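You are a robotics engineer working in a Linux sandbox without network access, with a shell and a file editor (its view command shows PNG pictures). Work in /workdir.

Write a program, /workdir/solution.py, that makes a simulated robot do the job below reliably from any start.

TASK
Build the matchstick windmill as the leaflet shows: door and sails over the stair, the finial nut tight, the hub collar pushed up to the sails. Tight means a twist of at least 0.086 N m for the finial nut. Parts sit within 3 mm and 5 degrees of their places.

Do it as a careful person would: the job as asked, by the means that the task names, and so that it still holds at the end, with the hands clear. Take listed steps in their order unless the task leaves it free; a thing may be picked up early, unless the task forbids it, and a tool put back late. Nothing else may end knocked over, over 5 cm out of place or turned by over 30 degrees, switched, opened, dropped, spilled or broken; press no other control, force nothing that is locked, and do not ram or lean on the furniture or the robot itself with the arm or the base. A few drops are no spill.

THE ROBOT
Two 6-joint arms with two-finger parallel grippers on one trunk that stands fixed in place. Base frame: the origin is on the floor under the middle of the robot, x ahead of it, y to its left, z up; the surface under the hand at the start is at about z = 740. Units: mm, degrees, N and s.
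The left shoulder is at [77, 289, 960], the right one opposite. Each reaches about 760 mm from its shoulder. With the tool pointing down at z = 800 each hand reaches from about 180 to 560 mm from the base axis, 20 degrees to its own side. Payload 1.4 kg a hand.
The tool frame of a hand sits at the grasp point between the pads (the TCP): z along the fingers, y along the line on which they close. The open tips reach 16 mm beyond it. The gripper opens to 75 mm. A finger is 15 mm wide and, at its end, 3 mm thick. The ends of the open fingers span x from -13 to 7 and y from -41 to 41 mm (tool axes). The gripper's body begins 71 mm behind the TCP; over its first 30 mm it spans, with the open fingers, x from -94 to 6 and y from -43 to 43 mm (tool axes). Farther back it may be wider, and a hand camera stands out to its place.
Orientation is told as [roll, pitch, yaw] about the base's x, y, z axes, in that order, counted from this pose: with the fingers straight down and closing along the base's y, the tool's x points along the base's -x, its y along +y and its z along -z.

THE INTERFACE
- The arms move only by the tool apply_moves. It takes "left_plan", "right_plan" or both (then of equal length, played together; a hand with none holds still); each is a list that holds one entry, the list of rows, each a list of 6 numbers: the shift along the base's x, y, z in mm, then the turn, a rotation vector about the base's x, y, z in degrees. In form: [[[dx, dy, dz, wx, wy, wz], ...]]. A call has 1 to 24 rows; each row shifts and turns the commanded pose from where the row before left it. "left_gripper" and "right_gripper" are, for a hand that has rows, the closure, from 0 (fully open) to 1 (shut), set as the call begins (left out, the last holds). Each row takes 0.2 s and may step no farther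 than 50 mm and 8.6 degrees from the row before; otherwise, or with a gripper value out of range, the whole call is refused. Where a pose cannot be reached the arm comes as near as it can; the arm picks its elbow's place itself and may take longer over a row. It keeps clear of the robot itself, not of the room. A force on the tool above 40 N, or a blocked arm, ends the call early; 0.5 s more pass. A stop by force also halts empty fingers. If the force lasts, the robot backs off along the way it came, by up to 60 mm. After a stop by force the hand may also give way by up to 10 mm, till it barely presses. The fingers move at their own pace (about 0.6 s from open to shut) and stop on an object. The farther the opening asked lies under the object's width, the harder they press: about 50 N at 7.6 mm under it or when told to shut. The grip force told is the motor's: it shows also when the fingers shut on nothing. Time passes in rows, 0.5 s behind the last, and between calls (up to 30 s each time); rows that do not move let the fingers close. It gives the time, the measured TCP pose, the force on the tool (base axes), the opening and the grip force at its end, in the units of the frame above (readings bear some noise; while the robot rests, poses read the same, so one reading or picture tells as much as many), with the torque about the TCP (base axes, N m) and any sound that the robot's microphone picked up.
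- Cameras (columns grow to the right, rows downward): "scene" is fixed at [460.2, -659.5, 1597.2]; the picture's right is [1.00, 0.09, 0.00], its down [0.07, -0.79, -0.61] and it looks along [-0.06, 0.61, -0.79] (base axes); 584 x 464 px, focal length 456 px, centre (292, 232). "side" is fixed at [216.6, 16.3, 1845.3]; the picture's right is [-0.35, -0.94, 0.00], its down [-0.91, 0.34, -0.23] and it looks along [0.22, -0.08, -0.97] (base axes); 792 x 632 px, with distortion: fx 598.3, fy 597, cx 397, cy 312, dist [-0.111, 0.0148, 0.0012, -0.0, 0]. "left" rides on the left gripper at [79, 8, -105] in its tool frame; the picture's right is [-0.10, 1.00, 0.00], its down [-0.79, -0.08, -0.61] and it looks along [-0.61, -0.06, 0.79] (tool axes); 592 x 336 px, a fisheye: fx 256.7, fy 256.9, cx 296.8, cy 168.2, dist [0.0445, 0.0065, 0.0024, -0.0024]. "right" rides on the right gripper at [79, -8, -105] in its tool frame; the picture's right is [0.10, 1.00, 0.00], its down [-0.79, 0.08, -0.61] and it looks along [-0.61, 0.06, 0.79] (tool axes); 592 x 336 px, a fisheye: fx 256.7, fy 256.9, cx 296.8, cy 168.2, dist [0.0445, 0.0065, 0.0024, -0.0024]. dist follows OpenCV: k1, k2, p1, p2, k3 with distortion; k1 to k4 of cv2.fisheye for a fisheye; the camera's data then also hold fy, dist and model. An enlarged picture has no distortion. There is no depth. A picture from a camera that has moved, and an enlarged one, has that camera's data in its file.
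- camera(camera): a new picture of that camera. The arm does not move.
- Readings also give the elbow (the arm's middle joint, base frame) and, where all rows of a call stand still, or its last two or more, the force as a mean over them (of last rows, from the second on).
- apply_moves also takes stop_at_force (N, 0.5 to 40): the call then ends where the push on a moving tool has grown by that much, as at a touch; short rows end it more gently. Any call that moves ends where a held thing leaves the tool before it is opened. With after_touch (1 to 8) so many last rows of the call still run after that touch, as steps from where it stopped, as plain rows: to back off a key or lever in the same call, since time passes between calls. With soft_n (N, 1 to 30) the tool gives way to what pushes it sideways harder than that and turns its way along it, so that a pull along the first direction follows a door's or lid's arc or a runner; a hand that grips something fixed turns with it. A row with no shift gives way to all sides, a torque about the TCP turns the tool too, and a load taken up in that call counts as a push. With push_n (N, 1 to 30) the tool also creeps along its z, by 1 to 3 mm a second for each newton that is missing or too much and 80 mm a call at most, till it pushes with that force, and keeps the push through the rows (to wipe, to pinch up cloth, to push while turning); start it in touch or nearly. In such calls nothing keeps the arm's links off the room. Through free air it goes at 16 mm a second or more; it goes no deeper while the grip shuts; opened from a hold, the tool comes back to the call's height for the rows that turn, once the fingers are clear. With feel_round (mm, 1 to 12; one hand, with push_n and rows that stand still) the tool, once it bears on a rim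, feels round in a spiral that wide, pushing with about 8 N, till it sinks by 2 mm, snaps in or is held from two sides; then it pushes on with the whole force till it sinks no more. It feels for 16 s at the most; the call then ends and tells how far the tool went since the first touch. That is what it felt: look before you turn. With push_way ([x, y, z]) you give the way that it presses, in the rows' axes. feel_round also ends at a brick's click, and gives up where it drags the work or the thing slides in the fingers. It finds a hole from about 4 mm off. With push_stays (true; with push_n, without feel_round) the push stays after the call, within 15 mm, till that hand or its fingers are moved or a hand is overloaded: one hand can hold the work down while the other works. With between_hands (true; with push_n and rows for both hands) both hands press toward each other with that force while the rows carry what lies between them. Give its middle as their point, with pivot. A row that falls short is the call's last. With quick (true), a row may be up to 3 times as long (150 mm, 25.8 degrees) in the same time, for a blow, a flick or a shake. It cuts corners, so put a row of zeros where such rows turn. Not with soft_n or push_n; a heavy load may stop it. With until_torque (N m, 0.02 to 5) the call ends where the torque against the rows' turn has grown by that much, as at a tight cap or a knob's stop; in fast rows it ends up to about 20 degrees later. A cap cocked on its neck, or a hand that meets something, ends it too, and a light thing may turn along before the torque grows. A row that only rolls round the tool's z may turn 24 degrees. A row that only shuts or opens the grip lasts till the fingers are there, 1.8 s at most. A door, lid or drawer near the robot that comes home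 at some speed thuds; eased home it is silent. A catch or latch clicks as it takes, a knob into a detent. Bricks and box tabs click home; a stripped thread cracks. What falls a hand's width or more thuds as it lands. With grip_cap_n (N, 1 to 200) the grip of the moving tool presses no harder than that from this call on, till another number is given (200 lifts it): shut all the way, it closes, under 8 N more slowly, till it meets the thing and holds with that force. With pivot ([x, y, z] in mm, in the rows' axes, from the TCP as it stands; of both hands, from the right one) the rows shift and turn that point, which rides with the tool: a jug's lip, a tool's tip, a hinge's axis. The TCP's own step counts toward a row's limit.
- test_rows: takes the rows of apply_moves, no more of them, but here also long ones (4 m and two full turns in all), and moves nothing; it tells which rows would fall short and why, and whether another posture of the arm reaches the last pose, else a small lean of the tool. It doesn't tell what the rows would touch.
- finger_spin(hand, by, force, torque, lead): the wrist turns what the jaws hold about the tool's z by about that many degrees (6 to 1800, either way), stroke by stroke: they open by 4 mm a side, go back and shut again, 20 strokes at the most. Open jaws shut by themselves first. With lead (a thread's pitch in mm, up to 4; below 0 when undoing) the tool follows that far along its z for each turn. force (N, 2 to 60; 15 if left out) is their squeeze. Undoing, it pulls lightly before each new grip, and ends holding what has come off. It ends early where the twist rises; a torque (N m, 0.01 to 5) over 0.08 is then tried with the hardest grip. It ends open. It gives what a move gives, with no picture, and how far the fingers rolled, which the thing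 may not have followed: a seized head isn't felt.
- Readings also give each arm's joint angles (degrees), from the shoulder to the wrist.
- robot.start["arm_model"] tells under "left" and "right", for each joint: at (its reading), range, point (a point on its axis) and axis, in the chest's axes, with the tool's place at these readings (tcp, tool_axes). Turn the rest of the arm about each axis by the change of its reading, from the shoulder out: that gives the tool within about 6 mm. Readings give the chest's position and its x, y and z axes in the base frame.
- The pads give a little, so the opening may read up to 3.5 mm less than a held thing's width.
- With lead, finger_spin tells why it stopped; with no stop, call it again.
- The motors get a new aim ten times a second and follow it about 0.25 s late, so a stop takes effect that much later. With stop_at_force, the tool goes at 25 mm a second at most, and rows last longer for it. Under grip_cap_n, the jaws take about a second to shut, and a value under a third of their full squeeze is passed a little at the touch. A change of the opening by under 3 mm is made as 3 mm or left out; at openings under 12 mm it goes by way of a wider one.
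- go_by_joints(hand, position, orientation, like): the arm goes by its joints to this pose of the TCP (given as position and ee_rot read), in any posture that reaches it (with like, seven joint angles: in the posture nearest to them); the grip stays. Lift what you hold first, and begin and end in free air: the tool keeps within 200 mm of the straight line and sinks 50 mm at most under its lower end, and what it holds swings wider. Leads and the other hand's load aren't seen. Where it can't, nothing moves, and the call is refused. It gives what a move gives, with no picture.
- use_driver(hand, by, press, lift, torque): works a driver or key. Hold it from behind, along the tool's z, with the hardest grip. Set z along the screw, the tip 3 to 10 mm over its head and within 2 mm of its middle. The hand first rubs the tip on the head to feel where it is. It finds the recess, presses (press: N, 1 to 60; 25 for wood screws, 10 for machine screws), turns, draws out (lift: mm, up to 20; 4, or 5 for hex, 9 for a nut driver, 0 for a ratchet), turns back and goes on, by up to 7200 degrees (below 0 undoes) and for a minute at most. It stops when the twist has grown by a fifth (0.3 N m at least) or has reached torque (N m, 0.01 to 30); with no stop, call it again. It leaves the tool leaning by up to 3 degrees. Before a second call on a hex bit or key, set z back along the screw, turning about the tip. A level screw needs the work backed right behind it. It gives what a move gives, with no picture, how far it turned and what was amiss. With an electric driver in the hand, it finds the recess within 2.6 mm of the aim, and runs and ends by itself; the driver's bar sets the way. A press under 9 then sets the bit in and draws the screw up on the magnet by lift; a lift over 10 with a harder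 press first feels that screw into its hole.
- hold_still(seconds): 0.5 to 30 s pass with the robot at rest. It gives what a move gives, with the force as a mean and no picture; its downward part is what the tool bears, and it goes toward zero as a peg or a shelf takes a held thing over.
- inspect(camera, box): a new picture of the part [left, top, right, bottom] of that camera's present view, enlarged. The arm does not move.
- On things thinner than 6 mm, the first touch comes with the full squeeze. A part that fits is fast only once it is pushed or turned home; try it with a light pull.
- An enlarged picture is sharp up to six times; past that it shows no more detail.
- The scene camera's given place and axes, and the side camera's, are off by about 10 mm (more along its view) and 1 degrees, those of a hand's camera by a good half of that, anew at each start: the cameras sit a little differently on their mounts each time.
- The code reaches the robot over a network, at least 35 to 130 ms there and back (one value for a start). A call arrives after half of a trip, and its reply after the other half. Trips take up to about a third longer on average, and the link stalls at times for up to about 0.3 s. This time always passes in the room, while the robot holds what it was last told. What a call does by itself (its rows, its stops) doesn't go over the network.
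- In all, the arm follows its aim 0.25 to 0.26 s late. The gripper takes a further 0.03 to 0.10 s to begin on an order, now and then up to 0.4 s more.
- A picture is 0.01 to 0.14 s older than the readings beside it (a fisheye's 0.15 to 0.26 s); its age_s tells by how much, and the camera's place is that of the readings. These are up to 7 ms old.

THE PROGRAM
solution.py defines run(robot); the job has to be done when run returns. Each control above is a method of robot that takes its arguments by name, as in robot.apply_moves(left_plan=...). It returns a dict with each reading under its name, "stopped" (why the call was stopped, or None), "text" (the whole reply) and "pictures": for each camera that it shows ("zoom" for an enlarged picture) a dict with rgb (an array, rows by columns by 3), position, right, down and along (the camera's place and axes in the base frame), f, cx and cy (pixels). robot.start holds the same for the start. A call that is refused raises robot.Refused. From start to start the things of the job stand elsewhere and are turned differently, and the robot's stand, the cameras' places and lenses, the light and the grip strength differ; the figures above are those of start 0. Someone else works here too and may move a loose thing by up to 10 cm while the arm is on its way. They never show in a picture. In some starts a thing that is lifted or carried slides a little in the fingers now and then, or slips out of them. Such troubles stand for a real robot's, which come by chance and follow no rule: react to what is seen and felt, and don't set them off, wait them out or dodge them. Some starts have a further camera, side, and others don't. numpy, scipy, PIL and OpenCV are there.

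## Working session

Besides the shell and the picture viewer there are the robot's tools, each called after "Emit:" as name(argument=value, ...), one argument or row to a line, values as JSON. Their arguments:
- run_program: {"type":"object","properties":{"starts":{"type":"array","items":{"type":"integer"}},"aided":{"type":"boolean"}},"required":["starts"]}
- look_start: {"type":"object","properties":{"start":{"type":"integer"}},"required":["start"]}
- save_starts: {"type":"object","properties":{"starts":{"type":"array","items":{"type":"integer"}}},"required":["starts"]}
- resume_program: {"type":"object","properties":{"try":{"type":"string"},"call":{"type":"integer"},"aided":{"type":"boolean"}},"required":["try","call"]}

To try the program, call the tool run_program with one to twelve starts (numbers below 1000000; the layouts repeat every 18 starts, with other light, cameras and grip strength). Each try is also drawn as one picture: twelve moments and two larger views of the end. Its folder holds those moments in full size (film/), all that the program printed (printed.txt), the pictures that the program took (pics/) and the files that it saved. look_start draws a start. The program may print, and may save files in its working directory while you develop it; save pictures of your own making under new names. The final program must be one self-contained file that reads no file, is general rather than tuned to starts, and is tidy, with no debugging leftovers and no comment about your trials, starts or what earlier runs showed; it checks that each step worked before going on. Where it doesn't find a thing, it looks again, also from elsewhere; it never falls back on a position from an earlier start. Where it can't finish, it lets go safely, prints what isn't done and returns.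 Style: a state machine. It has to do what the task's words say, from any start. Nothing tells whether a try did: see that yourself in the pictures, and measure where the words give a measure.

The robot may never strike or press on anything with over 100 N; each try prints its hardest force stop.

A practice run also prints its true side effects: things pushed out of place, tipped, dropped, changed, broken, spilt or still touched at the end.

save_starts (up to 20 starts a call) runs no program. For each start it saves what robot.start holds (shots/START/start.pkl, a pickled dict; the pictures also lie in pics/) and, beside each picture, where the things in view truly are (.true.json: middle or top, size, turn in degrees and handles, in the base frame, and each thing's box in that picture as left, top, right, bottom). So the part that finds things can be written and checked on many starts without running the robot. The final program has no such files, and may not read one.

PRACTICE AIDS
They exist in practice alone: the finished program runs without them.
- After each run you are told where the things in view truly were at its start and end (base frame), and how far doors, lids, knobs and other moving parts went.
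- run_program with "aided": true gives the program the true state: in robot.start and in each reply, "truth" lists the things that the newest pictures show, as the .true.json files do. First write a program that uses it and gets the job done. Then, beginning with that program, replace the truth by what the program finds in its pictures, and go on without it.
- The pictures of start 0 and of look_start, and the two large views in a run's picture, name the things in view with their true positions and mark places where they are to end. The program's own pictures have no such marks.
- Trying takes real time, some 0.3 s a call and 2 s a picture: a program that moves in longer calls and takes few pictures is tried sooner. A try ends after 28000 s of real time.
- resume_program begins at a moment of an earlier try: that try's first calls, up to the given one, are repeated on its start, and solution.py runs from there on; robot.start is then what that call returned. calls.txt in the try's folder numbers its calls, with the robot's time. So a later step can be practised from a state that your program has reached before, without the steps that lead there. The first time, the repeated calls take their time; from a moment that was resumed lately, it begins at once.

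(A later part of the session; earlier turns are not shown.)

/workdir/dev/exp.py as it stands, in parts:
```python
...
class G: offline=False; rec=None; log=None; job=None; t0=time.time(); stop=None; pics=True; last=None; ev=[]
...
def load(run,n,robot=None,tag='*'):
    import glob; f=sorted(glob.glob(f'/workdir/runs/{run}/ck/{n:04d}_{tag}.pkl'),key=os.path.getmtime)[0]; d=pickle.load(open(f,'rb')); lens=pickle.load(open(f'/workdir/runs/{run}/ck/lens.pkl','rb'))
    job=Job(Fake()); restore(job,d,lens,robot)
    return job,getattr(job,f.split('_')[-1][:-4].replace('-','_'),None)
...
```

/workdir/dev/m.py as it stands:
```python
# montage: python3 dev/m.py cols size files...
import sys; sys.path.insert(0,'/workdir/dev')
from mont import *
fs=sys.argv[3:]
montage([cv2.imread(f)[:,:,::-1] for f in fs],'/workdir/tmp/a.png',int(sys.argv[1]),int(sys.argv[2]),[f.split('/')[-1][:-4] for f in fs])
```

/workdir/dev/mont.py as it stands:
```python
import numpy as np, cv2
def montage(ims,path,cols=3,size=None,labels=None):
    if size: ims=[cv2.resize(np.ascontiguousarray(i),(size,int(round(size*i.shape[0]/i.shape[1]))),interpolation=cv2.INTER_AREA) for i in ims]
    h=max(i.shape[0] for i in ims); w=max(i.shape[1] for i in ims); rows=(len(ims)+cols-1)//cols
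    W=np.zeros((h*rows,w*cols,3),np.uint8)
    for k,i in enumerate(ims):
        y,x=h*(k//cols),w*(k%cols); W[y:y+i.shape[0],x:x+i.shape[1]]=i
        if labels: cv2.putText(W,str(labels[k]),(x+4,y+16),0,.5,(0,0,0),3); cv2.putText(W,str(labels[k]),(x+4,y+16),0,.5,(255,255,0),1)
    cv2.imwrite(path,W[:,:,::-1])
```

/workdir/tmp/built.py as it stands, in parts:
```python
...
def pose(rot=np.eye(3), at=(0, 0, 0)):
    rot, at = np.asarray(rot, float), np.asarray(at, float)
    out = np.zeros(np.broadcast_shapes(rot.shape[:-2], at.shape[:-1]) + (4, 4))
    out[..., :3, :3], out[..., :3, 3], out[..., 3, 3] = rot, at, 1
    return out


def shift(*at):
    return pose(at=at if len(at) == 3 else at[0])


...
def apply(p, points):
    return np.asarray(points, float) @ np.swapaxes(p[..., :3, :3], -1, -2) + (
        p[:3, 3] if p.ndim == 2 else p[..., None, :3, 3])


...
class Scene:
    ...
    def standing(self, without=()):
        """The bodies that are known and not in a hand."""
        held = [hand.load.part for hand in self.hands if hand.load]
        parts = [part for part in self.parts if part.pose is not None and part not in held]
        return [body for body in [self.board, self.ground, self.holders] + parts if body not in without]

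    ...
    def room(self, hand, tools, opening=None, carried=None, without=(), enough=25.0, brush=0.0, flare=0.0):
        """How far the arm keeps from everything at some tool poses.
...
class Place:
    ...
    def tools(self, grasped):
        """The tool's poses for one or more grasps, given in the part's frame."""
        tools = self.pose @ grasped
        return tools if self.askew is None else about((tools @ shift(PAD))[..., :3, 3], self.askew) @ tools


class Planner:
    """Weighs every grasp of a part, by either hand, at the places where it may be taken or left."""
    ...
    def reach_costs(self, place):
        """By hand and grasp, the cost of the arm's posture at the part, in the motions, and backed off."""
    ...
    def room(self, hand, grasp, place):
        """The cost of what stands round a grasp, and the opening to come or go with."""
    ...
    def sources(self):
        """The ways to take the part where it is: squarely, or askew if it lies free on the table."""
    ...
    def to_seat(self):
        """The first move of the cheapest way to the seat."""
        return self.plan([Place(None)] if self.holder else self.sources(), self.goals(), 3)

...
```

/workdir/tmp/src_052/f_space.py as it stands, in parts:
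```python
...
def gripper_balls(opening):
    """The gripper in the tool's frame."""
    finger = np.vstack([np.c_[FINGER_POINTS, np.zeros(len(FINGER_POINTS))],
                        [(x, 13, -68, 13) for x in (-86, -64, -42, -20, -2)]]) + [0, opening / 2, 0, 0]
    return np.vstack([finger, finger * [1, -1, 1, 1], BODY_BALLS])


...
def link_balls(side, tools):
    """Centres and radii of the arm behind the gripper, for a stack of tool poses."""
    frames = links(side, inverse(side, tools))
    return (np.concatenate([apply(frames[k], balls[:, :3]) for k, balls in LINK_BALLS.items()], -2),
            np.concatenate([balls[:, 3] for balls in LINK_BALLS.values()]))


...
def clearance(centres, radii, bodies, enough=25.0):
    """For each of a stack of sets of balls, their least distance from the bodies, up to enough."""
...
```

Emit:
run_program(
  starts=[54,56,58,59,60,63],
)

```text
start 54: the program ran to its end; ended at 1666 s after 903 calls; force stops 0; side effects: none; picture: runs/052_start54/film.png
truly, at the start (base frame, mm): door tier middle [522.0, 294.0, 772.0], turned -36.0 degrees; wide tier middle [306.0, 31.0, 768.0], turned -115.0 degrees; mill gallery middle [343.0, 188.0, 766.0], turned 92.0 degrees; medium tier middle [562.0, 138.0, 772.0], turned -32.0 degrees; narrow tier middle [513.0, 434.0, 772.0], turned -128.0 degrees; door stair middle [599.0, 263.0, 758.0], turned -99.0 degrees; mill head middle [529.0, -172.0, 781.0], turned -40.0 degrees; mill roof middle [594.0, -401.0, 759.0], turned 0.0 degrees; tail vane middle [543.0, -335.0, 778.0], turned -90.0 degrees; wind shaft middle [400.0, -110.0, 760.0], turned -90.0 degrees; sail arm middle [493.0, -302.0, 764.0], turned -94.0 degrees; sail arm middle [374.0, -245.0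, 818.0], turned 178.0 degrees; hub collar middle [374.0, -340.0, 763.0], turned -90.0 degrees; finial nut middle [557.0, -95.0, 761.0], turned -7.0 degrees; rubbing cork middle [319.0, -532.0, 771.0], turned -90.0 degrees; mill ground middle [489.0, 30.0, 763.0], turned -90.0 degrees
truly, at the end (base frame, mm): door tier middle [499.0, 30.0, 784.0], turned -90.0 degrees; wide tier middle [499.0, 30.0, 814.0], turned -88.0 degrees; mill gallery middle [499.0, 29.0, 838.0], turned 92.0 degrees; medium tier middle [500.0, 29.0, 862.0], turned 2.0 degrees; narrow tier middle [500.0, 29.0, 892.0], turned -88.0 degrees; door stair middle [452.0, 30.0, 770.0], turned -90.0 degrees; mill head middle [508.0, 29.0, 931.0], turned -89.0 degrees; mill roof middle [500.0, 29.0, 939.0], turned 93.0 degrees; tail vane middle [542.0, 30.0, 941.0], turned -89.0 degrees; wind shaft middle [457.0, 29.0, 916.0], turned -90.0 degrees; sail arm middle [451.0, 29.0, 915.0], turned -90.0 degrees; sail arm middle [444.0, 29.0, 915.0], turned 1.0 degrees; hub collar middle [434.0, 29.0, 914.0], turned -90.0 degrees; finial nut middle [500.0, 29.0, 962.0], turned -123.0 degrees; rubbing cork middle [319.0, -532.0, 771.0], turned -90.0 degrees; burnisher middle [389.0, -532.0, 779.0], turned -90.0 degrees
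setback: the roof and its seat are not seen well
setback: the roof and its seat are not seen well
the windmill is built
calls 903 2538s

start 56: the program ran to its end; ended at 2008 s after 1069 calls; force stops 0; side effects: none; picture: runs/052_start56/film.png
truly, at the start (base frame, mm): door tier middle [506.0, 104.0, 772.0], turned 84.0 degrees; wide tier middle [346.0, 259.0, 772.0], turned -177.0 degrees; mill gallery middle [335.0, 486.0, 766.0], turned 75.0 degrees; medium tier middle [246.0, 42.0, 772.0], turned 73.0 degrees; narrow tier middle [228.0, 516.0, 768.0], turned 51.0 degrees; door stair middle [273.0, 356.0, 758.0], turned 97.0 degrees; mill head middle [210.0, -70.0, 778.0], turned 155.0 degrees; mill roof middle [464.0, -168.0, 763.0], turned -134.0 degrees; tail vane middle [443.0, -285.0, 778.0], turned -90.0 degrees; wind shaft middle [300.0, -60.0, 760.0], turned -90.0 degrees; sail arm middle [378.0, -171.0, 764.0], turned -56.0 degrees; sail arm middle [274.0, -195.0, 818.0], turned 5.0 degrees; hub collar middle [274.0, -290.0, 763.0], turned -90.0 degrees; finial nut middle [312.0, -169.0, 761.0], turned 15.0 degrees; mill ground middle [389.0, 80.0, 763.0], turned -90.0 degrees; windmill kit board middle [374.0, 80.0, 759.0], turned -90.0 degrees
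truly, at the end (base frame, mm): door tier middle [399.0, 80.0, 784.0], turned -89.0 degrees; wide tier middle [399.0, 80.0, 814.0], turned 92.0 degrees; mill gallery middle [400.0, 80.0, 838.0], turned -178.0 degrees; medium tier middle [400.0, 80.0, 862.0], turned 92.0 degrees; narrow tier middle [400.0, 80.0, 892.0], turned 2.0 degrees; door stair middle [351.0, 80.0, 770.0], turned -90.0 degrees; mill head middle [408.0, 80.0, 931.0], turned -89.0 degrees; mill roof middle [401.0, 80.0, 939.0], turned -90.0 degrees; tail vane middle [442.0, 81.0, 941.0], turned -89.0 degrees; wind shaft middle [357.0, 80.0, 916.0], turned -90.0 degrees; sail arm middle [351.0, 80.0, 915.0], turned -90.0 degrees; sail arm middle [344.0, 80.0, 915.0], turned 1.0 degrees; hub collar middle [334.0, 80.0, 914.0], turned 90.0 degrees; finial nut middle [400.0, 80.0, 962.0], turned -137.0 degrees; burnisher middle [289.0, -482.0, 779.0], turned -90.0 degrees; rubbing cork middle [219.0, -482.0, 771.0], turned -90.0 degrees
the windmill is built
calls 1069 2831s

start 58: the program ran to its end; ended at 1731 s after 881 calls; force stops 0; side effects: none; picture: runs/052_start58/film.png
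truly, at the start (base frame, mm): door tier middle [398.0, 253.0, 772.0], turned -82.0 degrees; wide tier middle [204.0, -27.0, 768.0], turned 61.0 degrees; mill gallery middle [457.0, 386.0, 766.0], turned 72.0 degrees; medium tier middle [225.0, 117.0, 772.0], turned -127.0 degrees; narrow tier middle [503.0, 286.0, 772.0], turned 111.0 degrees; door stair middle [268.0, 225.0, 758.0], turned -65.0 degrees; mill head middle [421.0, -105.0, 781.0], turned -101.0 degrees; mill roof middle [421.0, -183.0, 763.0], turned 111.0 degrees; tail vane middle [443.0, -335.0, 778.0], turned -90.0 degrees; wind shaft middle [300.0, -110.0, 760.0], turned -90.0 degrees; sail arm middle [297.0, -210.0, 764.0], turned 178.0 degrees; sail arm middle [274.0, -245.0, 818.0], turned 175.0 degrees; hub collar middle [274.0, -340.0, 763.0], turned -90.0 degrees; finial nut middle [514.0, -278.0, 761.0], turned 106.0 degrees; mill ground middle [389.0, 30.0, 763.0], turned -90.0 degrees; windmill kit board middle [374.0, 30.0, 759.0], turned -90.0 degrees
truly, at the end (base frame, mm): door tier middle [399.0, 30.0, 784.0], turned -89.0 degrees; wide tier middle [400.0, 30.0, 814.0], turned -89.0 degrees; mill gallery middle [400.0, 31.0, 838.0], turned -90.0 degrees; medium tier middle [400.0, 31.0, 862.0], turned 88.0 degrees; narrow tier middle [400.0, 31.0, 892.0], turned 87.0 degrees; door stair middle [351.0, 30.0, 770.0], turned -90.0 degrees; mill head middle [408.0, 30.0, 931.0], turned -92.0 degrees; mill roof middle [400.0, 31.0, 939.0], turned 178.0 degrees; tail vane middle [442.0, 29.0, 941.0], turned -92.0 degrees; wind shaft middle [356.0, 31.0, 916.0], turned -90.0 degrees; sail arm middle [350.0, 31.0, 915.0], turned -90.0 degrees; sail arm middle [343.0, 31.0, 915.0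], turned -1.0 degrees; hub collar middle [334.0, 31.0, 914.0], turned -90.0 degrees; finial nut middle [400.0, 31.0, 962.0], turned -128.0 degrees; burnisher middle [289.0, -532.0, 779.0], turned -90.0 degrees; rubbing cork middle [219.0, -532.0, 771.0], turned -90.0 degrees
the windmill is built
calls 881 2682s

start 59: the program ran to its end; ended at 1714 s after 907 calls; force stops 0; side effects: none; picture: runs/052_start59/film.png
truly, at the start (base frame, mm): door tier middle [308.0, 73.0, 769.0], turned -11.0 degrees; wide tier middle [335.0, 470.0, 772.0], turned 19.0 degrees; mill gallery middle [581.0, 393.0, 766.0], turned 143.0 degrees; medium tier middle [531.0, 220.0, 772.0], turned 44.0 degrees; narrow tier middle [325.0, 163.0, 772.0], turned 21.0 degrees; door stair middle [342.0, 262.0, 758.0], turned 56.0 degrees; mill head middle [605.0, -39.0, 781.0], turned -167.0 degrees; mill roof middle [591.0, -336.0, 763.0], turned -143.0 degrees; tail vane middle [543.0, -285.0, 778.0], turned -90.0 degrees; wind shaft middle [400.0, -60.0, 760.0], turned -90.0 degrees; sail arm middle [453.0, -151.0, 764.0], turned -170.0 degrees; sail arm middle [374.0, -195.0, 818.0], turned 7.0 degrees; hub collar middle [374.0, -290.0, 763.0], turned -90.0 degrees; finial nut middle [326.0, -155.0, 760.0], turned 19.0 degrees; rubbing cork middle [319.0, -482.0, 771.0], turned -90.0 degrees; burnisher middle [389.0, -482.0, 779.0], turned -90.0 degrees
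truly, at the end (base frame, mm): door tier middle [499.0, 80.0, 784.0], turned -88.0 degrees; wide tier middle [499.0, 80.0, 814.0], turned -88.0 degrees; mill gallery middle [500.0, 80.0, 838.0], turned 92.0 degrees; medium tier middle [500.0, 81.0, 862.0], turned 0.0 degrees; narrow tier middle [500.0, 81.0, 892.0], turned 89.0 degrees; door stair middle [451.0, 80.0, 770.0], turned -91.0 degrees; mill head middle [508.0, 81.0, 931.0], turned -91.0 degrees; mill roof middle [500.0, 81.0, 939.0], turned -179.0 degrees; tail vane middle [542.0, 80.0, 941.0], turned -91.0 degrees; wind shaft middle [457.0, 81.0, 916.0], turned -90.0 degrees; sail arm middle [450.0, 81.0, 915.0], turned 89.0 degrees; sail arm middle [443.0, 81.0, 915.0], turned -1.0 degrees; hub collar middle [434.0, 81.0, 914.0], turned -91.0 degrees; finial nut middle [500.0, 81.0, 962.0], turned -93.0 degrees; rubbing cork middle [319.0, -482.0, 771.0], turned -90.0 degrees; burnisher middle [389.0, -482.0, 779.0], turned -90.0 degrees
setback: the wind shaft is not where it was
the windmill is built
calls 907 2514s

start 60: the program ran to its end; ended at 238 s after 123 calls; force stops 0; side effects: none; picture: runs/052_start60/film.png
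truly, at the start (base frame, mm): door tier middle [292.0, 323.0, 772.0], turned -134.0 degrees; wide tier middle [515.0, 478.0, 772.0], turned 163.0 degrees; mill gallery middle [458.0, 606.0, 765.0], turned 0.0 degrees; medium tier middle [295.0, 101.0, 772.0], turned 59.0 degrees; narrow tier middle [447.0, 315.0, 772.0], turned -12.0 degrees; door stair middle [257.0, 228.0, 752.0], turned -154.0 degrees; mill head middle [467.0, 17.0, 781.0], turned 175.0 degrees; mill roof middle [589.0, -182.0, 759.0], turned -66.0 degrees; tail vane middle [493.0, -185.0, 778.0], turned -90.0 degrees; wind shaft middle [350.0, 40.0, 760.0], turned -90.0 degrees; sail arm middle [545.0, 31.0, 764.0], turned -98.0 degrees; sail arm middle [324.0, -95.0, 818.0], turned -3.0 degrees; hub collar middle [324.0, -190.0, 763.0], turned -90.0 degrees; finial nut middle [387.0, 9.0, 761.0], turned 14.0 degrees; mill ground middle [439.0, 180.0, 763.0], turned -90.0 degrees; windmill kit board middle [424.0, 180.0, 759.0], turned -90.0 degrees
truly, at the end (base frame, mm): door tier middle [292.0, 323.0, 772.0], turned -134.0 degrees; wide tier middle [515.0, 478.0, 772.0], turned 163.0 degrees; mill gallery middle [458.0, 606.0, 765.0], turned 0.0 degrees; medium tier middle [295.0, 101.0, 772.0], turned 59.0 degrees; narrow tier middle [447.0, 315.0, 772.0], turned -12.0 degrees; door stair middle [257.0, 228.0, 752.0], turned -154.0 degrees; mill head middle [467.0, 17.0, 781.0], turned 175.0 degrees; mill roof middle [589.0, -182.0, 759.0], turned -66.0 degrees; tail vane middle [493.0, -185.0, 778.0], turned -90.0 degrees; wind shaft middle [350.0, 40.0, 760.0], turned -90.0 degrees; sail arm middle [545.0, 31.0, 764.0], turned -98.0 degrees; sail arm middle [324.0, -95.0, 818.0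], turned -3.0 degrees; hub collar middle [324.0, -190.0, 763.0], turned -90.0 degrees; finial nut middle [387.0, 9.0, 761.0], turned 14.0 degrees; rubbing cork middle [269.0, -382.0, 771.0], turned -90.0 degrees; burnisher middle [339.0, -382.0, 779.0], turned -90.0 degrees
setback: no hand can take the stair to its place
setback: no hand can take the stair to its place
setback: no hand can take the stair to its place
setback: no hand can take the stair to its place
setback: no hand can take the stair to its place
setback: no hand can take the stair to its place
setback: no hand can take the stair to its place
setback: no hand can take the stair to its place
setback: no hand can take the stair to its place
setback: no hand can take the stair to its place
setback: no hand can take the stair to its place
setback: no hand can take the stair to its place
setback: no hand can take the stair to its place
not done: the stair is not on; the door tier is not on; the wide tier is not on; the gallery is not on; the medium tier is not on; the narrow tier is not on; the head is not on; the roof is not on; the finial nut is not on; the tail vane is not on; the wind shaft is not on; the red sail is not on; the blue sail is not on; the hub collar is not on; the finial nut is not tight
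calls 123 246s

start 63: the program ran to its end; ended at 1588 s after 853 calls; force stops 0; side effects: none; picture: runs/052_start63/film.png
truly, at the start (base frame, mm): door tier middle [572.0, 264.0, 772.0], turned -95.0 degrees; wide tier middle [349.0, 492.0, 772.0], turned 97.0 degrees; mill gallery middle [572.0, 448.0, 766.0], turned -14.0 degrees; medium tier middle [442.0, 549.0, 772.0], turned -89.0 degrees; narrow tier middle [368.0, 343.0, 772.0], turned 170.0 degrees; door stair middle [494.0, 430.0, 758.0], turned 172.0 degrees; mill head middle [613.0, -209.0, 781.0], turned -179.0 degrees; mill roof middle [467.0, -81.0, 763.0], turned 69.0 degrees; tail vane middle [543.0, -235.0, 778.0], turned -90.0 degrees; wind shaft middle [401.0, -10.0, 760.0], turned -90.0 degrees; sail arm middle [398.0, 19.0, 764.0], turned 176.0 degrees; sail arm middle [374.0, -145.0, 818.0], turned -174.0 degrees; hub collar middle [374.0, -240.0, 763.0], turned -90.0 degrees; finial nut middle [595.0, 95.0, 761.0], turned -141.0 degrees; rubbing cork middle [319.0, -432.0, 771.0], turned -90.0 degrees; burnisher middle [389.0, -432.0, 779.0], turned -90.0 degrees
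truly, at the end (base frame, mm): door tier middle [499.0, 130.0, 784.0], turned -88.0 degrees; wide tier middle [499.0, 130.0, 814.0], turned 92.0 degrees; mill gallery middle [500.0, 130.0, 838.0], turned -88.0 degrees; medium tier middle [500.0, 130.0, 862.0], turned -90.0 degrees; narrow tier middle [500.0, 131.0, 892.0], turned 179.0 degrees; door stair middle [451.0, 131.0, 770.0], turned -90.0 degrees; mill head middle [508.0, 131.0, 931.0], turned -91.0 degrees; mill roof middle [501.0, 131.0, 939.0], turned 89.0 degrees; tail vane middle [542.0, 131.0, 941.0], turned -91.0 degrees; wind shaft middle [457.0, 132.0, 916.0], turned -90.0 degrees; sail arm middle [451.0, 131.0, 915.0], turned 90.0 degrees; sail arm middle [444.0, 132.0, 915.0], turned -1.0 degrees; hub collar middle [434.0, 131.0, 914.0], turned -90.0 degrees; finial nut middle [500.0, 131.0, 962.0], turned 91.0 degrees; rubbing cork middle [319.0, -432.0, 771.0], turned -90.0 degrees; burnisher middle [389.0, -432.0, 779.0], turned -90.0 degrees
the windmill is built
calls 853 2340s
```

```bash
cd /workdir; export OMP_NUM_THREADS=1 OPENBLAS_NUM_THREADS=1; head -30 runs/052_start60/log.txt | cut -c1-200; ls runs/052_start60/o runs/052_start60/ck | head -40; cat src/j_plan.py
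```

```text
0 == calibrate  8s
22 == survey  43s
47  seen gallery [ 34.3 426.2  12.9] up [0.27, 0.0, 0.96] s0.88 c2.4 lead 19.2 n3
47  seen door tier [-131.8  143.2   20.4] up [-0.0, 0.0, 1.0] s0.94 c2.1 lead 16.3 n3
47  seen wide tier [ 91.2 298.2  20.5] up [-0.0, -0.0, 1.0] s0.99 c2.2 lead 47.9 n3
47  seen medium tier [-128.8  -78.9   20.7] up [-0.0, 0.0, 1.0] s0.96 c1.7 lead 36.7 n3
47  seen head [  43.5 -163.4   28.7] up [-0.0, 0.01, 1.0] s0.94 c2.1 lead 64.4 n3
47  seen narrow tier [ 23.2 135.1  20.6] up [0.0, -0.0, 1.0] s0.98 c1.6 lead 78.4 n5
47  seen roof [ 165.1 -361.9    6.9] up [0.13, 0.27, 0.95] s0.94 c2.3 lead 56.2 n3
47  seen red sail [ 121.4 -148.8   11.8] up [0.0, 0.01, 1.0] s0.67 c1.1 lead 207.0 n3
47  seen wind shaft [ -73.4 -139.9    8. ] up [0.0, 1.0, -0.0] s0.96 c2.1 lead 22.7 n3
47  seen stair [-167.    48.8    2. ] up [0.08, 0.51, 0.85] s0.77 c2.0 lead 12.9 n2
47  seen hub collar [-100.  -369.8   11. ] up [0.0, 1.0, -0.0] s0.82 c0.7 lead 0.6 n2
74  seen finial nut [ -37.2 -171.2    8.9] up [1.0, -0.0, 0.0] s0.92 c1.8 lead 27.9 n3
74 == locate stair 154s
74 == make_room stair 154s
74 == plan stair 155s
74 !! no hand can take the stair to its place plan<to_seat<plan<run
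74 == recover stair 155s
76 == locate stair 158s
76 == make_room stair 158s
76 == plan stair 159s
76 !! no hand can take the stair to its place plan<to_seat<plan<run
76 == recover stair 159s
78 == locate stair 161s
78 == make_room stair 161s
78 == plan stair 162s
78 !! no hand can take the stair to its place plan<to_seat<plan<run
78 == recover stair 162s
80 == locate stair 164s
runs/052_start60/ck:
0000_calibrate.pkl
0022_survey.pkl
0074_locate.pkl
0074_make-room.pkl
0074_plan.pkl
0074_recover.pkl
0076_locate.pkl
0076_make-room.pkl
0076_plan.pkl
0076_recover.pkl
0078_locate.pkl
0078_make-room.pkl
0078_plan.pkl
0078_recover.pkl
0080_locate.pkl
0088_make-room.pkl
0088_plan.pkl
0088_recover.pkl
0090_locate.pkl
0090_make-room.pkl
0090_plan.pkl
0090_recover.pkl
0092_locate.pkl
0092_make-room.pkl
0092_plan.pkl
0092_recover.pkl
0094_locate.pkl
0098_make-room.pkl
0098_plan.pkl
0098_recover.pkl
0100_locate.pkl
0100_make-room.pkl
0100_plan.pkl
0100_recover.pkl
0102_locate.pkl
0102_make-room.pkl
0102_plan.pkl
0102_recover.pkl
0104_locate.pkl
from i_parts import *

# ----------------------------------------------------------------------------
# Planning: with which hand and grasp a part gets to its seat, if need be by way of the mat
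# ----------------------------------------------------------------------------

BACK_OFF = 42.0         # how far along the fingers a hand stands off before and after a grasp
REGRASP_COST = 14.0
NEIGHBOURHOOD = 60.0    # how near another part has to be to hinder a grasp
HANDY_DISTANCE = 400.0  # how far ahead of the robot a part is easiest to take


class Move:
    """One carry of a part: the hand, the grasp, its opening at both ends, and the part's pose there."""

    def __init__(self, part, hand, grasp, openings, source, target, final):
        self.part, self.hand, self.grasp = part, hand, grasp
        self.source, self.target, self.final = source, target, final
        self.pick_opening, self.leave_opening = openings


class Place:
    """A pose at which a part may be taken or left, the motions made there, and how much less it is liked.

    The fingers may come askew by a rotation; as they close, they turn the part.
    """

    def __init__(self, at, motions=(shift(LIFT / 2 * Z), shift(LIFT * Z)), cost=0.0, seat=False, askew=None,
                 grasps=True):
        self.pose, self.motions, self.cost = at, np.array(motions), cost
        self.seat, self.askew, self.grasps = seat, askew, grasps

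    def tools(self, grasped):
        """The tool's poses for one or more grasps, given in the part's frame."""
        tools = self.pose @ grasped
        return tools if self.askew is None else about((tools @ shift(PAD))[..., :3, 3], self.askew) @ tools


class Planner:
    """Weighs every grasp of a part, by either hand, at the places where it may be taken or left."""

    def __init__(self, scene, part, unheeded=(), grasps=None):
        self.scene, self.part, self.unheeded = scene, part, [part, *unheeded]
        self.holder = next((hand for hand in scene.hands if hand.load), None)
        self.grasps = list(grasps or part.grasps)
        if self.holder:
            load = self.holder.load
            self.grasps.append(Grasp(inv(load.pose), load.grasp.width, 0, load.grasp.openings))
        self.tools = np.array([grasp.tool for grasp in self.grasps])
        self.costs = np.array([grasp.cost for grasp in self.grasps], float)
        self.checked, self.cost, self.legs = {}, np.inf, []

    def reach_costs(self, place):
        """By hand and grasp, the cost of the arm's posture at the part, in the motions, and backed off."""
        tools = place.tools(self.tools)
        usable = np.flatnonzero((tools[:, 2, 2] < 0.45) & place.grasps)
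        tools, costs = tools[usable], np.full((2, len(tools)), np.inf)
        if not len(usable):
            return costs
        ends = np.stack([tools, tools @ shift(0, 0, -BACK_OFF)] + [motion @ tools for motion in place.motions[1:]])
        joints = np.stack([hand.model.joints(ends, rounds=0) for hand in self.scene.hands], -3)
        least, stretch = slack(joints).min(0), np.maximum(90 - joints[0, ..., 2] / DEG, 0)
        flatness = np.maximum(np.arccos(np.clip(-tools[:, 2, 2], -1, 1)) / DEG - 45, 0)
        cost = (np.maximum(20 - least, 0) / 7) ** 2 + (flatness / 25) ** 2 + (stretch / (12 if place.seat else 20)) ** 2
        for h, hand in enumerate(self.scene.hands):
            free = np.flatnonzero(least[h] > 5)
            free = free[body_room(hand.side, joints[:, h, free]).min(0) > 2] if len(free) else free
            costs[h, usable[free]] = cost[h, free] + place.cost
        return costs

    def room(self, hand, grasp, place):
        """The cost of what stands round a grasp, and the opening to come or go with."""
        tool, best = place.tools(grasp.tool), (np.inf, None)
        needed, wanted = (-1.0, -1.0) if self.holder and grasp is self.grasps[-1] else (0.0, 1.2)
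        options = dict(without=self.unheeded, enough=8, brush=5, flare=0.06 * place.seat)
        ways = np.array([tool @ shift(0, 0, -back) for back in (0, 12, 26, BACK_OFF)])
        shut = self.scene.room(hand, np.array([tool, *(place.motions @ tool)]), grasp.width, **options).min()
        for opening in grasp.openings if shut > needed else ():
            least = min(shut, self.scene.room(hand, ways, opening, **options).min())
            if place.askew is not None:
                balls = gripper_balls(opening)
                least = min(least, clearance(apply(ways, balls[:, :3]), balls[:, 3], [self.part], 8).min())
            cost = (8 - least) ** 2 / 10 + (16 - min(opening - grasp.width, 16)) / 4 + 25 * (least < wanted)
            if least > needed and cost < best[0]:
                best = cost, opening
            if least > min(4, shut - 0.1) or least < -6:
                break
        return best

    def sources(self):
        """The ways to take the part where it is: squarely, or askew if it lies free on the table."""
        part = self.part
        lift = part.lift(part.pose)[:3, 3]
        places = [Place(part.pose, (shift(lift / 2), shift(lift)))]
        if part.pose[2, 3] < MAT_HEIGHT + 30 and not part.in_holder and not part.is_at_seat(part.pose):
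            widths = np.array([grasp.width for grasp in self.grasps])
            places += [Place(part.pose, cost=abs(angle) / 2.5, askew=turn(Z, angle * DEG),
                             grasps=(widths < 20) | (abs(angle) < 15)) for angle in (-20, -10, 10, 20)]
            thin = widths < 8
            hinge = np.cross(Z, (part.pose @ self.tools[thin.argmax()])[:3, 1])
            places += [Place(part.pose, cost=abs(angle) / 1.5, askew=turn(unit(hinge), angle * DEG), grasps=thin)
                       for angle in (-12, 12) if thin.any() and norm(hinge) > 0.9]
        return places

    def goals(self):
        part = self.part
        goal = part.goal(part.halt)
        motions = [part.goal(share * (part.depth + HOVER)) @ inv(goal) for share in (0.5, 1)]
        if part.twist:
            motions += [about(goal[:3, 3], turn(Z, share * part.twist)) for share in (0.5, 1)]
        return [Place(goal @ s, motions, seat=True) for s in part.symmetries]

    def free_points(self):
        """Points on the mat with room for the part, spread over the board and thickest where both hands reach."""
        part, board = self.part, self.scene.board
        half = BOARD_SIZE / 2 - min(part.shape.radius, 45) - 8
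        points = apply(board.pose, [(x, y, 0) for x in np.linspace(-half[0], half[0], 9)
                                    for y in np.linspace(-half[1], half[1], 31)])
        column = points[:, None] + np.outer([5, 25, 50], Z)
        room = clearance(column, np.zeros(3), self.scene.obstacles([part]), 130) - part.shape.radius
        wanted, chosen = self.scene.next_part(), []
        if wanted is not part and wanted.pose is not None:
            room = np.minimum(room, norm(points - wanted.centre) - wanted.shape.radius - part.shape.radius - NEIGHBOURHOOD)
        for k in np.argsort(norm((points[:, :2] - [HANDY_DISTANCE, 0]) / [10, 16]) - np.minimum(room, 30)):
            if room[k] > 6 and all(norm(points[k] - other) > 60 + abs(other[1]) / 8 for other in chosen):
                chosen.append(points[k])
        return chosen[:13]

    def clear_of_floor(self, rest):
        """By grasp, whether the hand keeps off a plane on which the part rests."""
        tools, lowest = rest @ self.tools, np.zeros(len(self.tools))
        openings = np.array([grasp.openings[-1] for grasp in self.grasps])
        for opening in set(openings):
            balls, own = gripper_balls(opening), openings == opening
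            lowest[own] = (apply(tools[own], balls[:, :3])[..., 2] - balls[:, 3]).min(1)
        return lowest > -3.5

    def spots(self, usable):
        """Places where the part could be left on the mat for another grasp, if it comes by a usable one."""
        part, points, spots = self.part, self.free_points(), []
        for rest, tilt in part.rests:
            sides = {tuple((rest @ s)[2, :3].round(2) + 0): rest @ s for s in part.symmetries}
            sides = sorted(((side, self.clear_of_floor(side)) for side in sides.values()),
                           key=lambda option: -(option[1] & usable).sum())
            for k, (side, clear) in enumerate(sides[:2] if tilt > part.least_tilt else ()):
                if k == 0 or (clear & usable).any():
                    spots += [Place(pose(turn(Z, yaw * DEG), point) @ side, grasps=clear,
                                    cost=(max(20 - tilt / DEG, 0) / 6) ** 2)
                              for point in points for yaw in range(0, 360, 30)]
        return spots

    def to_seat(self):
        """The first move of the cheapest way to the seat."""
        return self.plan([Place(None)] if self.holder else self.sources(), self.goals(), 3)

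    def to_mat(self):
        """The move that takes the part to a free place on the mat."""
        usable = (np.arange(len(self.tools)) == len(self.part.grasps)) | (self.holder is None)
        return self.plan([Place(None)] if self.holder else self.sources(), self.spots(usable), 0)

    def cost_of(self, way):
        with contextlib.suppress(NoWay):
            way(self)
        return self.cost

    def hindrance(self):
        """A loose part nearby that is worth moving aside before this one is taken, or None."""
        scene, part = self.scene, self.part
        near = [other for other in scene.parts if other is not part and not other.built and other.pose is not None
                and norm(other.centre - part.centre) < part.shape.radius + other.shape.radius + NEIGHBOURHOOD]
        best, least = None, self.cost_of(Planner.to_seat) - REGRASP_COST if near else 0
        for other in near:
            cost = Planner(scene, part, [other]).cost_of(Planner.to_seat) if least > 4 else np.inf
            if cost < least:
                cost += Planner(scene, other).cost_of(Planner.to_mat) / 2
            if cost < least:
                best, least = other, cost
        return best

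    def in_place(self, motions):
        """A grasp by which the part can be given some motions where it is."""
        place = Place(self.part.pose, motions)
        return self.plan([place], [place], 0)

    def plan(self, sources, goals, regrasps):
        hands, places = self.scene.hands, sources + goals
        table = np.array([np.full((2, len(self.tools)), np.inf) if place.pose is None else self.reach_costs(place)
                          for place in places])
        if self.holder:
            table[0, hands.index(self.holder), -1] = 0
            self.checked[0, hands.index(self.holder), len(self.tools) - 1] = None
        for hand, grasp in self.part.shunned:
            alike = norm(gaps(self.tools, grasp.tool[None]) * [1, 1, 1, 40, 40, 40]) < 12
            table[:, hands.index(hand), alike] += 3

        def check(k, h, g):
            """Adds the cost of the room round a grasp, once; tells whether that was new."""
            if (k, h, g) in self.checked:
                return False
            cost, self.checked[k, h, g] = self.room(hands[h], self.grasps[g], places[k])
            table[k, h, g] += cost
            return cost > 0

        for allowed in sorted({0, regrasps}):
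            if allowed:
                for k, h, g in zip(*np.nonzero(np.isfinite(table[:1]))):
                    check(k, h, g)
                spots = self.spots(np.isfinite(table[0]).any(0))
                table, places = np.array([*table, *map(self.reach_costs, spots)]), places + spots
            while True:
                self.cost, self.legs = self.cheapest(table, len(sources), len(sources + goals), allowed)
                if not any([check(k, h, g) for ends, h, g in self.legs for k in ends]):
                    break
            if self.cost < REGRASP_COST + 6:
                break
        if not self.legs:
            raise NoWay(f"no hand can take the {self.part.name} to its place")
        (first, last), h, g = self.legs[0]
        source = None if places[first].pose is None else places[first].tools(self.tools[g]) @ inv(self.tools[g])
        return Move(self.part, hands[h], self.grasps[g], (self.checked[first, h, g], self.checked[last, h, g]),
                    source, places[last].pose, places[last].seat)

    def cheapest(self, table, goals, spots, regrasps):
        """The least cost from a source to a goal, and the carries: their two places, hand and grasp.

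        The table's rows are sources, from goals on goals, and from spots on spots.
        """
        flat = table.reshape(len(table), -1)
        live = np.flatnonzero(np.isfinite(flat[goals:]).any(0))
        flat, own = flat[:, live], np.tile(self.costs, table.shape[1])[live]
        onward = np.full(len(table), np.inf)
        onward[goals:spots], stages = 0, []
        for _ in range(regrasps + 1 if len(live) else 0):
            ends = (flat + onward[:, None]).argmin(0)
            totals = flat + (flat[ends, np.arange(len(ends))] + onward[ends] + own)
            stages.append((ends, totals.argmin(1)))
            onward[spots:] = totals[spots:].min(1) + REGRASP_COST
        if not stages or not np.isfinite(totals[:goals].min()):
            return np.inf, []
        legs, place = [], totals[:goals].min(1).argmin()
        for ends, choices in stages[::-1]:
            choice = choices[place]
            legs.append(((place, ends[choice]), *divmod(live[choice], len(self.costs))))
            place = ends[choice]
            if place < spots:
                break
        return totals[:goals].min(), legs
```

```bash
cd /workdir; export OMP_NUM_THREADS=1 OPENBLAS_NUM_THREADS=1; python3 dev/m.py 3 520 $(ls runs/052_start60/o/*seen_stai* | head -3); cat dev/t18.py
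```

```text
from truth import *
import pickle,time
np.set_printoptions(precision=1, suppress=True, linewidth=170)
class R: pass
r=R(); r.start=pickle.load(open('shots/0/start.pkl','rb')); S=Scene(r); S.parts=make_parts(S.ground); S.keep_out=[S.surroundings]
def setup(i,name):
    T=things(i); B=board_of(T); S.set_board(shift(*B,752)); Q=poses(T,B,S.parts)
    for p in S.parts: p.pose=Q.get(p.name); p.built=False; p.in_holder=p.holder is not None
    for p in S.parts:
        if p.name.startswith(name): return p,B
        p.pose=p.goal(); p.built=True; p.in_holder=False
def diag(i,name):
    p,B=setup(i,name); pl=Planner(S,p); print(i,p.name,'rel',p.centre-[*B,752],'abs',p.centre,'up',p.pose[2,:3],'grasps',len(p.grasps),'rests',[round(t/DEG) for _,t in p.rests])
    for tag,places in (('src',pl.sources()),('goal',pl.goals())):
        ok=[];n=0
        for pc in places[:8]:
            c=pl.reach_costs(pc)
            for h,g in zip(*np.nonzero(np.isfinite(c))):
                n+=1; rc,_=pl.room(S.hands[h],pl.grasps[g],pc)
                if rc<np.inf: ok.append((c[h,g]+rc+pl.costs[g],'LR'[h],pl.grasps[g].width,(pc.pose@pl.tools[g])[:3,2].round(2).tolist()))
        print(' ',tag,'reach',n,'room',len(ok),[(round(a[0]),*a[1:]) for a in sorted(ok)[:3]])
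if __name__=='__main__':
    for a in sys.argv[1:]: i,n=a.split(':'); diag(int(i),n)
def why(i,name,top=5):
    p,B=setup(i,name); pl=Planner(S,p); pc=pl.sources()[0]; c=pl.reach_costs(pc); out=[]
    N={id(S.board):'board',id(S.ground):'ground',id(S.holders):'hold',id(S.surroundings):'surr'}
    for h,g in zip(*np.nonzero(np.isfinite(c))):
        G=pl.grasps[g]; t=pc.pose@G.tool; balls=gripper_balls(G.openings[-1]); W=np.array([t,t@shift(0,0,-20),t@shift(0,0,-42)])
        cen,rad=link_balls(S.hands[h].side,W); cen=np.concatenate([cen,apply(W,balls[:,:3])],1); rad=np.r_[rad,balls[:,3]]
        d={N.get(id(b)) or getattr(b,'name','?'):round(float(v),1) for b in S.standing([p])+S.keep_out if (v:=clearance(cen,rad,[b],8).min())<4}
        out.append((min(list(d.values())+[9]),'LR'[h],G.width,t[:3,2].round(2).tolist(),d))
    print(i,name)
    for o in sorted(out,key=lambda o:-o[0])[:top]: print('  ',o[1:])
```

View /workdir/tmp/a.png

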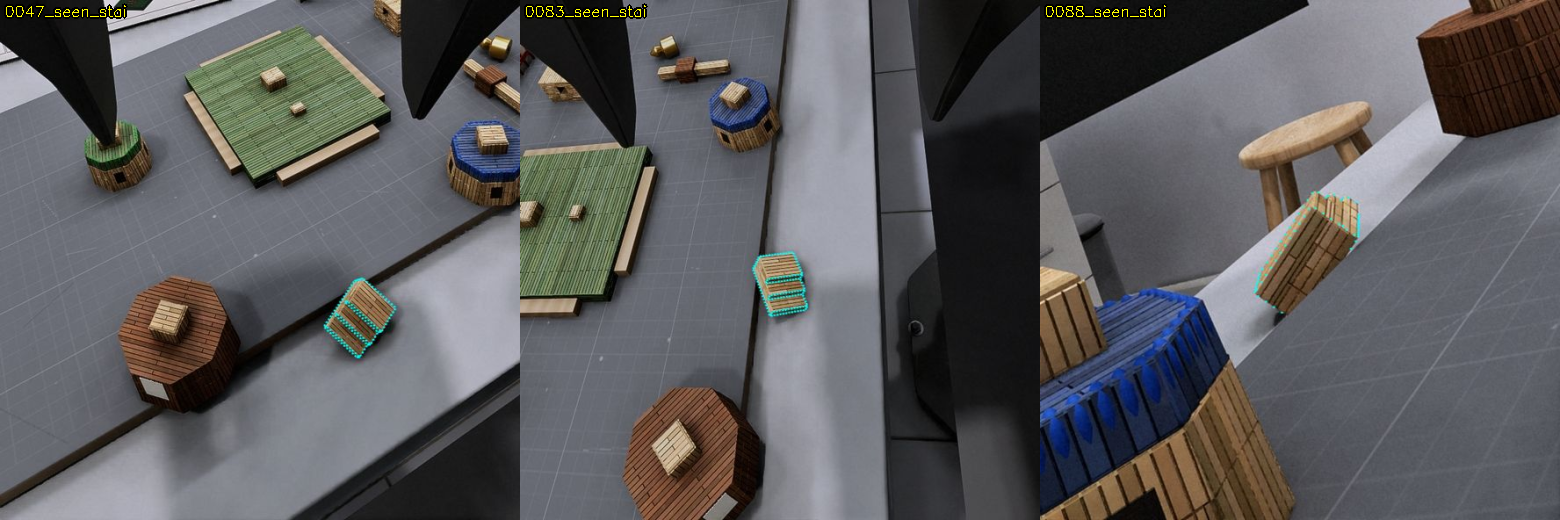

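```bash
cd /workdir/dev; export OMP_NUM_THREADS=1 OPENBLAS_NUM_THREADS=1; cat > t51.py <<'E'
# why no plan at a checkpoint: t51.py RUN N
from exp import *
G.pics=False
job,_=load(sys.argv[1],int(sys.argv[2]),tag='plan'); S=job.scene; p=job.part; pl=Planner(S,p)
print(p.name,p.centre,p.pose[:3,:3].round(2).tolist(),len(p.grasps))
N={id(S.board):'board',id(S.ground):'ground',id(S.holders):'hold',id(S.surroundings):'surr'}
for pc in pl.sources():
    c=pl.reach_costs(pc); out=[]
    for h,g in zip(*np.nonzero(np.isfinite(c))):
        Gr=pl.grasps[g]; t=pc.tools(Gr.tool); balls=gripper_balls(Gr.openings[-1]); W=np.array([t,t@shift(0,0,-20),t@shift(0,0,-42)])
        cen,rad=link_balls(S.hands[h].side,W); cen=np.concatenate([cen,apply(W,balls[:,:3])],1); rad=np.r_[rad,balls[:,3]]
        d={N.get(id(b)) or getattr(b,'name','?'):round(float(v),1) for b in S.standing([p])+S.keep_out if (v:=clearance(cen,rad,[b],8).min())<4}
        rc=pl.room(S.hands[h],Gr,pc)
        out.append((c[h,g]+rc[0]+Gr.cost-min(list(d.values())+[9])*1e-3 if rc[0]<np.inf else 1e3-min(list(d.values())+[9]),'LR'[h],Gr.width,rc[1],t[:3,2].round(2).tolist(),d))
    print('place',pc.cost,'reach',len(out))
    for o in sorted(out,key=lambda o:o[0])[:4]: print('   %.1f'%o[0],o[1:])
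try: m=pl.to_seat(); print('PLAN',pl.cost,[('LR'[h],pl.grasps[g].width) for _,h,g in pl.legs],(m.source@m.grasp.tool)[:3,2])
except NoWay as e: print(e)
E
python3 t51.py 052_start60 74; cat ../src/f_space.py
```

```text
stair [240.2 231.8 754. ] [[0.4, 0.77, -0.5], [-0.91, 0.38, -0.15], [0.08, 0.51, 0.85]] 109
place 0.0 reach 14
   1008.1 ('L', 24, None, [0.23, 0.58, -0.78], {'board': 3.4, 'medium tier': -8.1})
   1009.8 ('L', 24, None, [0.23, 0.58, -0.78], {'board': 1.7, 'medium tier': -9.8})
   1014.2 ('R', 24, None, [-0.09, 0.86, -0.49], {'board': -14.2, 'medium tier': -13.9, 'wind shaft': -5.4})
   1014.5 ('R', 24, None, [-0.09, 0.86, -0.49], {'board': -12.5, 'medium tier': -14.5, 'wind shaft': -3.7})
place 8.0 reach 0
place 4.0 reach 10
   1010.3 ('L', 24, None, [0.25, 0.67, -0.7], {'board': 3.0, 'medium tier': -10.3})
   1012.3 ('L', 24, None, [0.25, 0.67, -0.7], {'board': 1.5, 'medium tier': -12.3})
   1022.5 ('L', 24, None, [0.15, 0.78, -0.61], {'board': -12.0, 'medium tier': -22.5})
   1022.9 ('R', 24, None, [-0.04, 0.93, -0.37], {'board': -22.9, 'medium tier': -15.8, 'wind shaft': -15.3})
place 4.0 reach 17
   1004.5 ('L', 24, None, [0.25, 0.5, -0.83], {'board': 3.6, 'medium tier': -4.5})
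   1005.3 ('R', 24, None, [-0.12, 0.78, -0.61], {'board': 2.4, 'medium tier': -5.3})
   1006.3 ('L', 24, None, [0.25, 0.5, -0.83], {'board': 1.9, 'medium tier': -6.3})
   1012.5 ('R', 24, None, [-0.24, 0.83, -0.49], {'board': -12.5, 'ground': 3.6, 'medium tier': -4.5, 'wind shaft': -3.6})
place 8.0 reach 0
no hand can take the stair to its place
from e_vision import *

# ----------------------------------------------------------------------------
# Free space: the arm as a set of balls, and how far they keep from bodies
# ----------------------------------------------------------------------------


def finger_points():
    """Points on the finger that closes toward -y, as it stands when shut."""
    zs, backs, inners, outers = np.array(FINGER[::-1]).T
    points = []
    for z in (16, 13, 10, 6, 2, -3, -9, -16, -24, -33, -45, -60):
        back, inner, outer = (np.interp(z, zs, a) for a in (backs, inners, outers))
        count = int((6 - back) / (4.5 if z > -10 else 8 if z > -30 else 14)) + 2
        points += [(x, y, z) for x in np.linspace(back, 6, count) for y in (inner, outer)]
    points += [(6, np.interp(z, zs, inners), z) for z in (-12, -20, -28, -37, -41, -50, -55)]
    return np.array(points)


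FINGER_POINTS = finger_points()
# x, y, z and radius, in the tool's frame, of the gripper's body and of the camera on its rod.
BODY_BALLS = np.array([(x, y, -84, 18) for x in (-82, -57, -32, -6) for y in (-32, -11, 11, 32)]
                      + [(-44, 0, z, 35) for z in (-115, -140, -165)]
                      + [(x, 0, -115, 10) for x in (0, 16, 32, 48, 64)]
                      + [(86, y, -114, 17) for y in (-8, 8)], float)
# The same for the links behind the gripper, by the number of the link.
LINK_BALLS = {1: np.array([(0, 0, z, 45) for z in (130, 200, 264)], float),
              2: np.array([(x, 0, 55, 42) for x in (50, 100, 150, 200, 245)], float),
              3: np.array([(30, 0, 20, 38), (74, 0, 0, 36), (74, 0, 60, 44)], float)}
BEAM_MIDDLE, BEAM_SIZE = np.array([30.0, 0, 820]), np.array([272.0, 848, 64])
MAST_PLACE, MAST_RADIUS = np.array([-40.0, 0]), 36.0
# The beam that bears the arms, and the links by their numbers, as far as they may block a camera's view.
BEAM = Shape([box(*BEAM_SIZE + 14, BLACK)], 200)
LINK_SHAPES = {0: Shape([stack(8, [(-110, 96), (30, 96)], BLACK)], 200),
               1: Shape([stack(8, [(-30, 76), (300, 76)], BLACK)], 200),
               2: Shape([box((-45, 285), 86, (-30, 100), BLACK)], 200),
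               3: Shape([box((0, 120), 90, (-40, 105), BLACK)], 200),
               6: Shape([box((0, 104), 44, (-135, -95), BLACK)], 200)}


def gripper_balls(opening):
    """The gripper in the tool's frame."""
    finger = np.vstack([np.c_[FINGER_POINTS, np.zeros(len(FINGER_POINTS))],
                        [(x, 13, -68, 13) for x in (-86, -64, -42, -20, -2)]]) + [0, opening / 2, 0, 0]
    return np.vstack([finger, finger * [1, -1, 1, 1], BODY_BALLS])


def shape_balls(shape, at):
    """A carried shape, as points along its edges."""
    points = np.vstack([shape.corners, shape.edge_points[::3]])
    points = points[np.unique(np.round(points / 3), axis=0, return_index=True)[1]]
    return np.c_[apply(at, points), np.zeros(len(points))]


def link_balls(side, tools):
    """Centres and radii of the arm behind the gripper, for a stack of tool poses."""
    frames = links(side, inverse(side, tools))
    return (np.concatenate([apply(frames[k], balls[:, :3]) for k, balls in LINK_BALLS.items()], -2),
            np.concatenate([balls[:, 3] for balls in LINK_BALLS.values()]))


def body_room(side, q, opening=0.0):
    """How far a hand keeps from the beam that bears the arms, from the mast on it and from its own upper arm."""
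    frames = links(side, q)
    fingers = [(x, sign * (opening / 2 + y), z, 19) for x, y, z in ((-28, 7, -10), (-64, 22, -46)) for sign in (-1, 1)]
    balls = np.vstack([BODY_BALLS[[0, 3, 12, 15, 16, 18, -2, -1]], [(0, y, -70, 14) for y in (-50, 50)], fingers])
    centres = np.concatenate([apply(frames[6], balls[:, :3]), apply(frames[3], LINK_BALLS[3][:, :3])], -2)
    radii = np.r_[balls[:, 3], LINK_BALLS[3][:, 3]]
    beam = norm(np.maximum(np.abs(centres - BEAM_MIDDLE) - BEAM_SIZE / 2, 0))
    mast = norm(centres[..., :2] - MAST_PLACE) - MAST_RADIUS
    arm = norm(centres[..., None, :] - apply(frames[1], np.outer([-50, 0, 50, 100, 150], Z))[..., None, :, :])
    return (np.min([beam, mast, arm.min(-1) - 40], 0) - radii).min(-1)


def clearance(centres, radii, bodies, enough=25.0):
    """For each of a stack of sets of balls, their least distance from the bodies, up to enough."""
    least = np.full(len(centres), float(enough))
    low, high = (centres - radii[:, None]).min(1) - enough, (centres + radii[:, None]).max(1) + enough
    for body in bodies:
        shape, corners = body.shape, apply(body.pose, body.shape.corners)
        sets = np.flatnonzero(((low < corners.max(0)) & (high > corners.min(0))).all(1))
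        local = (centres[sets] - body.pose[:3, 3]) @ body.pose[:3, :3]
        outside = (np.abs(local - shape.centre) - (shape.high - shape.centre)).max(-1)
        which, ball = np.nonzero(outside < radii + least[sets, None])
        if len(which):
            np.minimum.at(least, sets[which], shape.distance(local[which, ball]) - radii[ball])
    return least


def straight(start, end, step=4.0):
    """Poses along the straight way from one pose to another, without the first."""
    way = gap(start, end)
    count = int(np.ceil(max(norm(way[:3]) / step, norm(way[3:]) / DEG / step * 2.5, 1)))
    return np.array([moved(start, way * k / count) for k in range(1, count + 1)])


def joint_line(side, start, end, step):
    """Joint angles from start to end, without the first, about step mm and step / 6 degrees apart."""
    tools = forward(side, np.linspace(start, end, 7))
    ways = gaps(tools[:-1], tools[1:])
    longest = max(norm(ways[:, :3]).max(), norm(ways[:, 3:]).max() / DEG * 6) * 6
    return np.linspace(start, end, int(longest / step) + 2)[1:]
```

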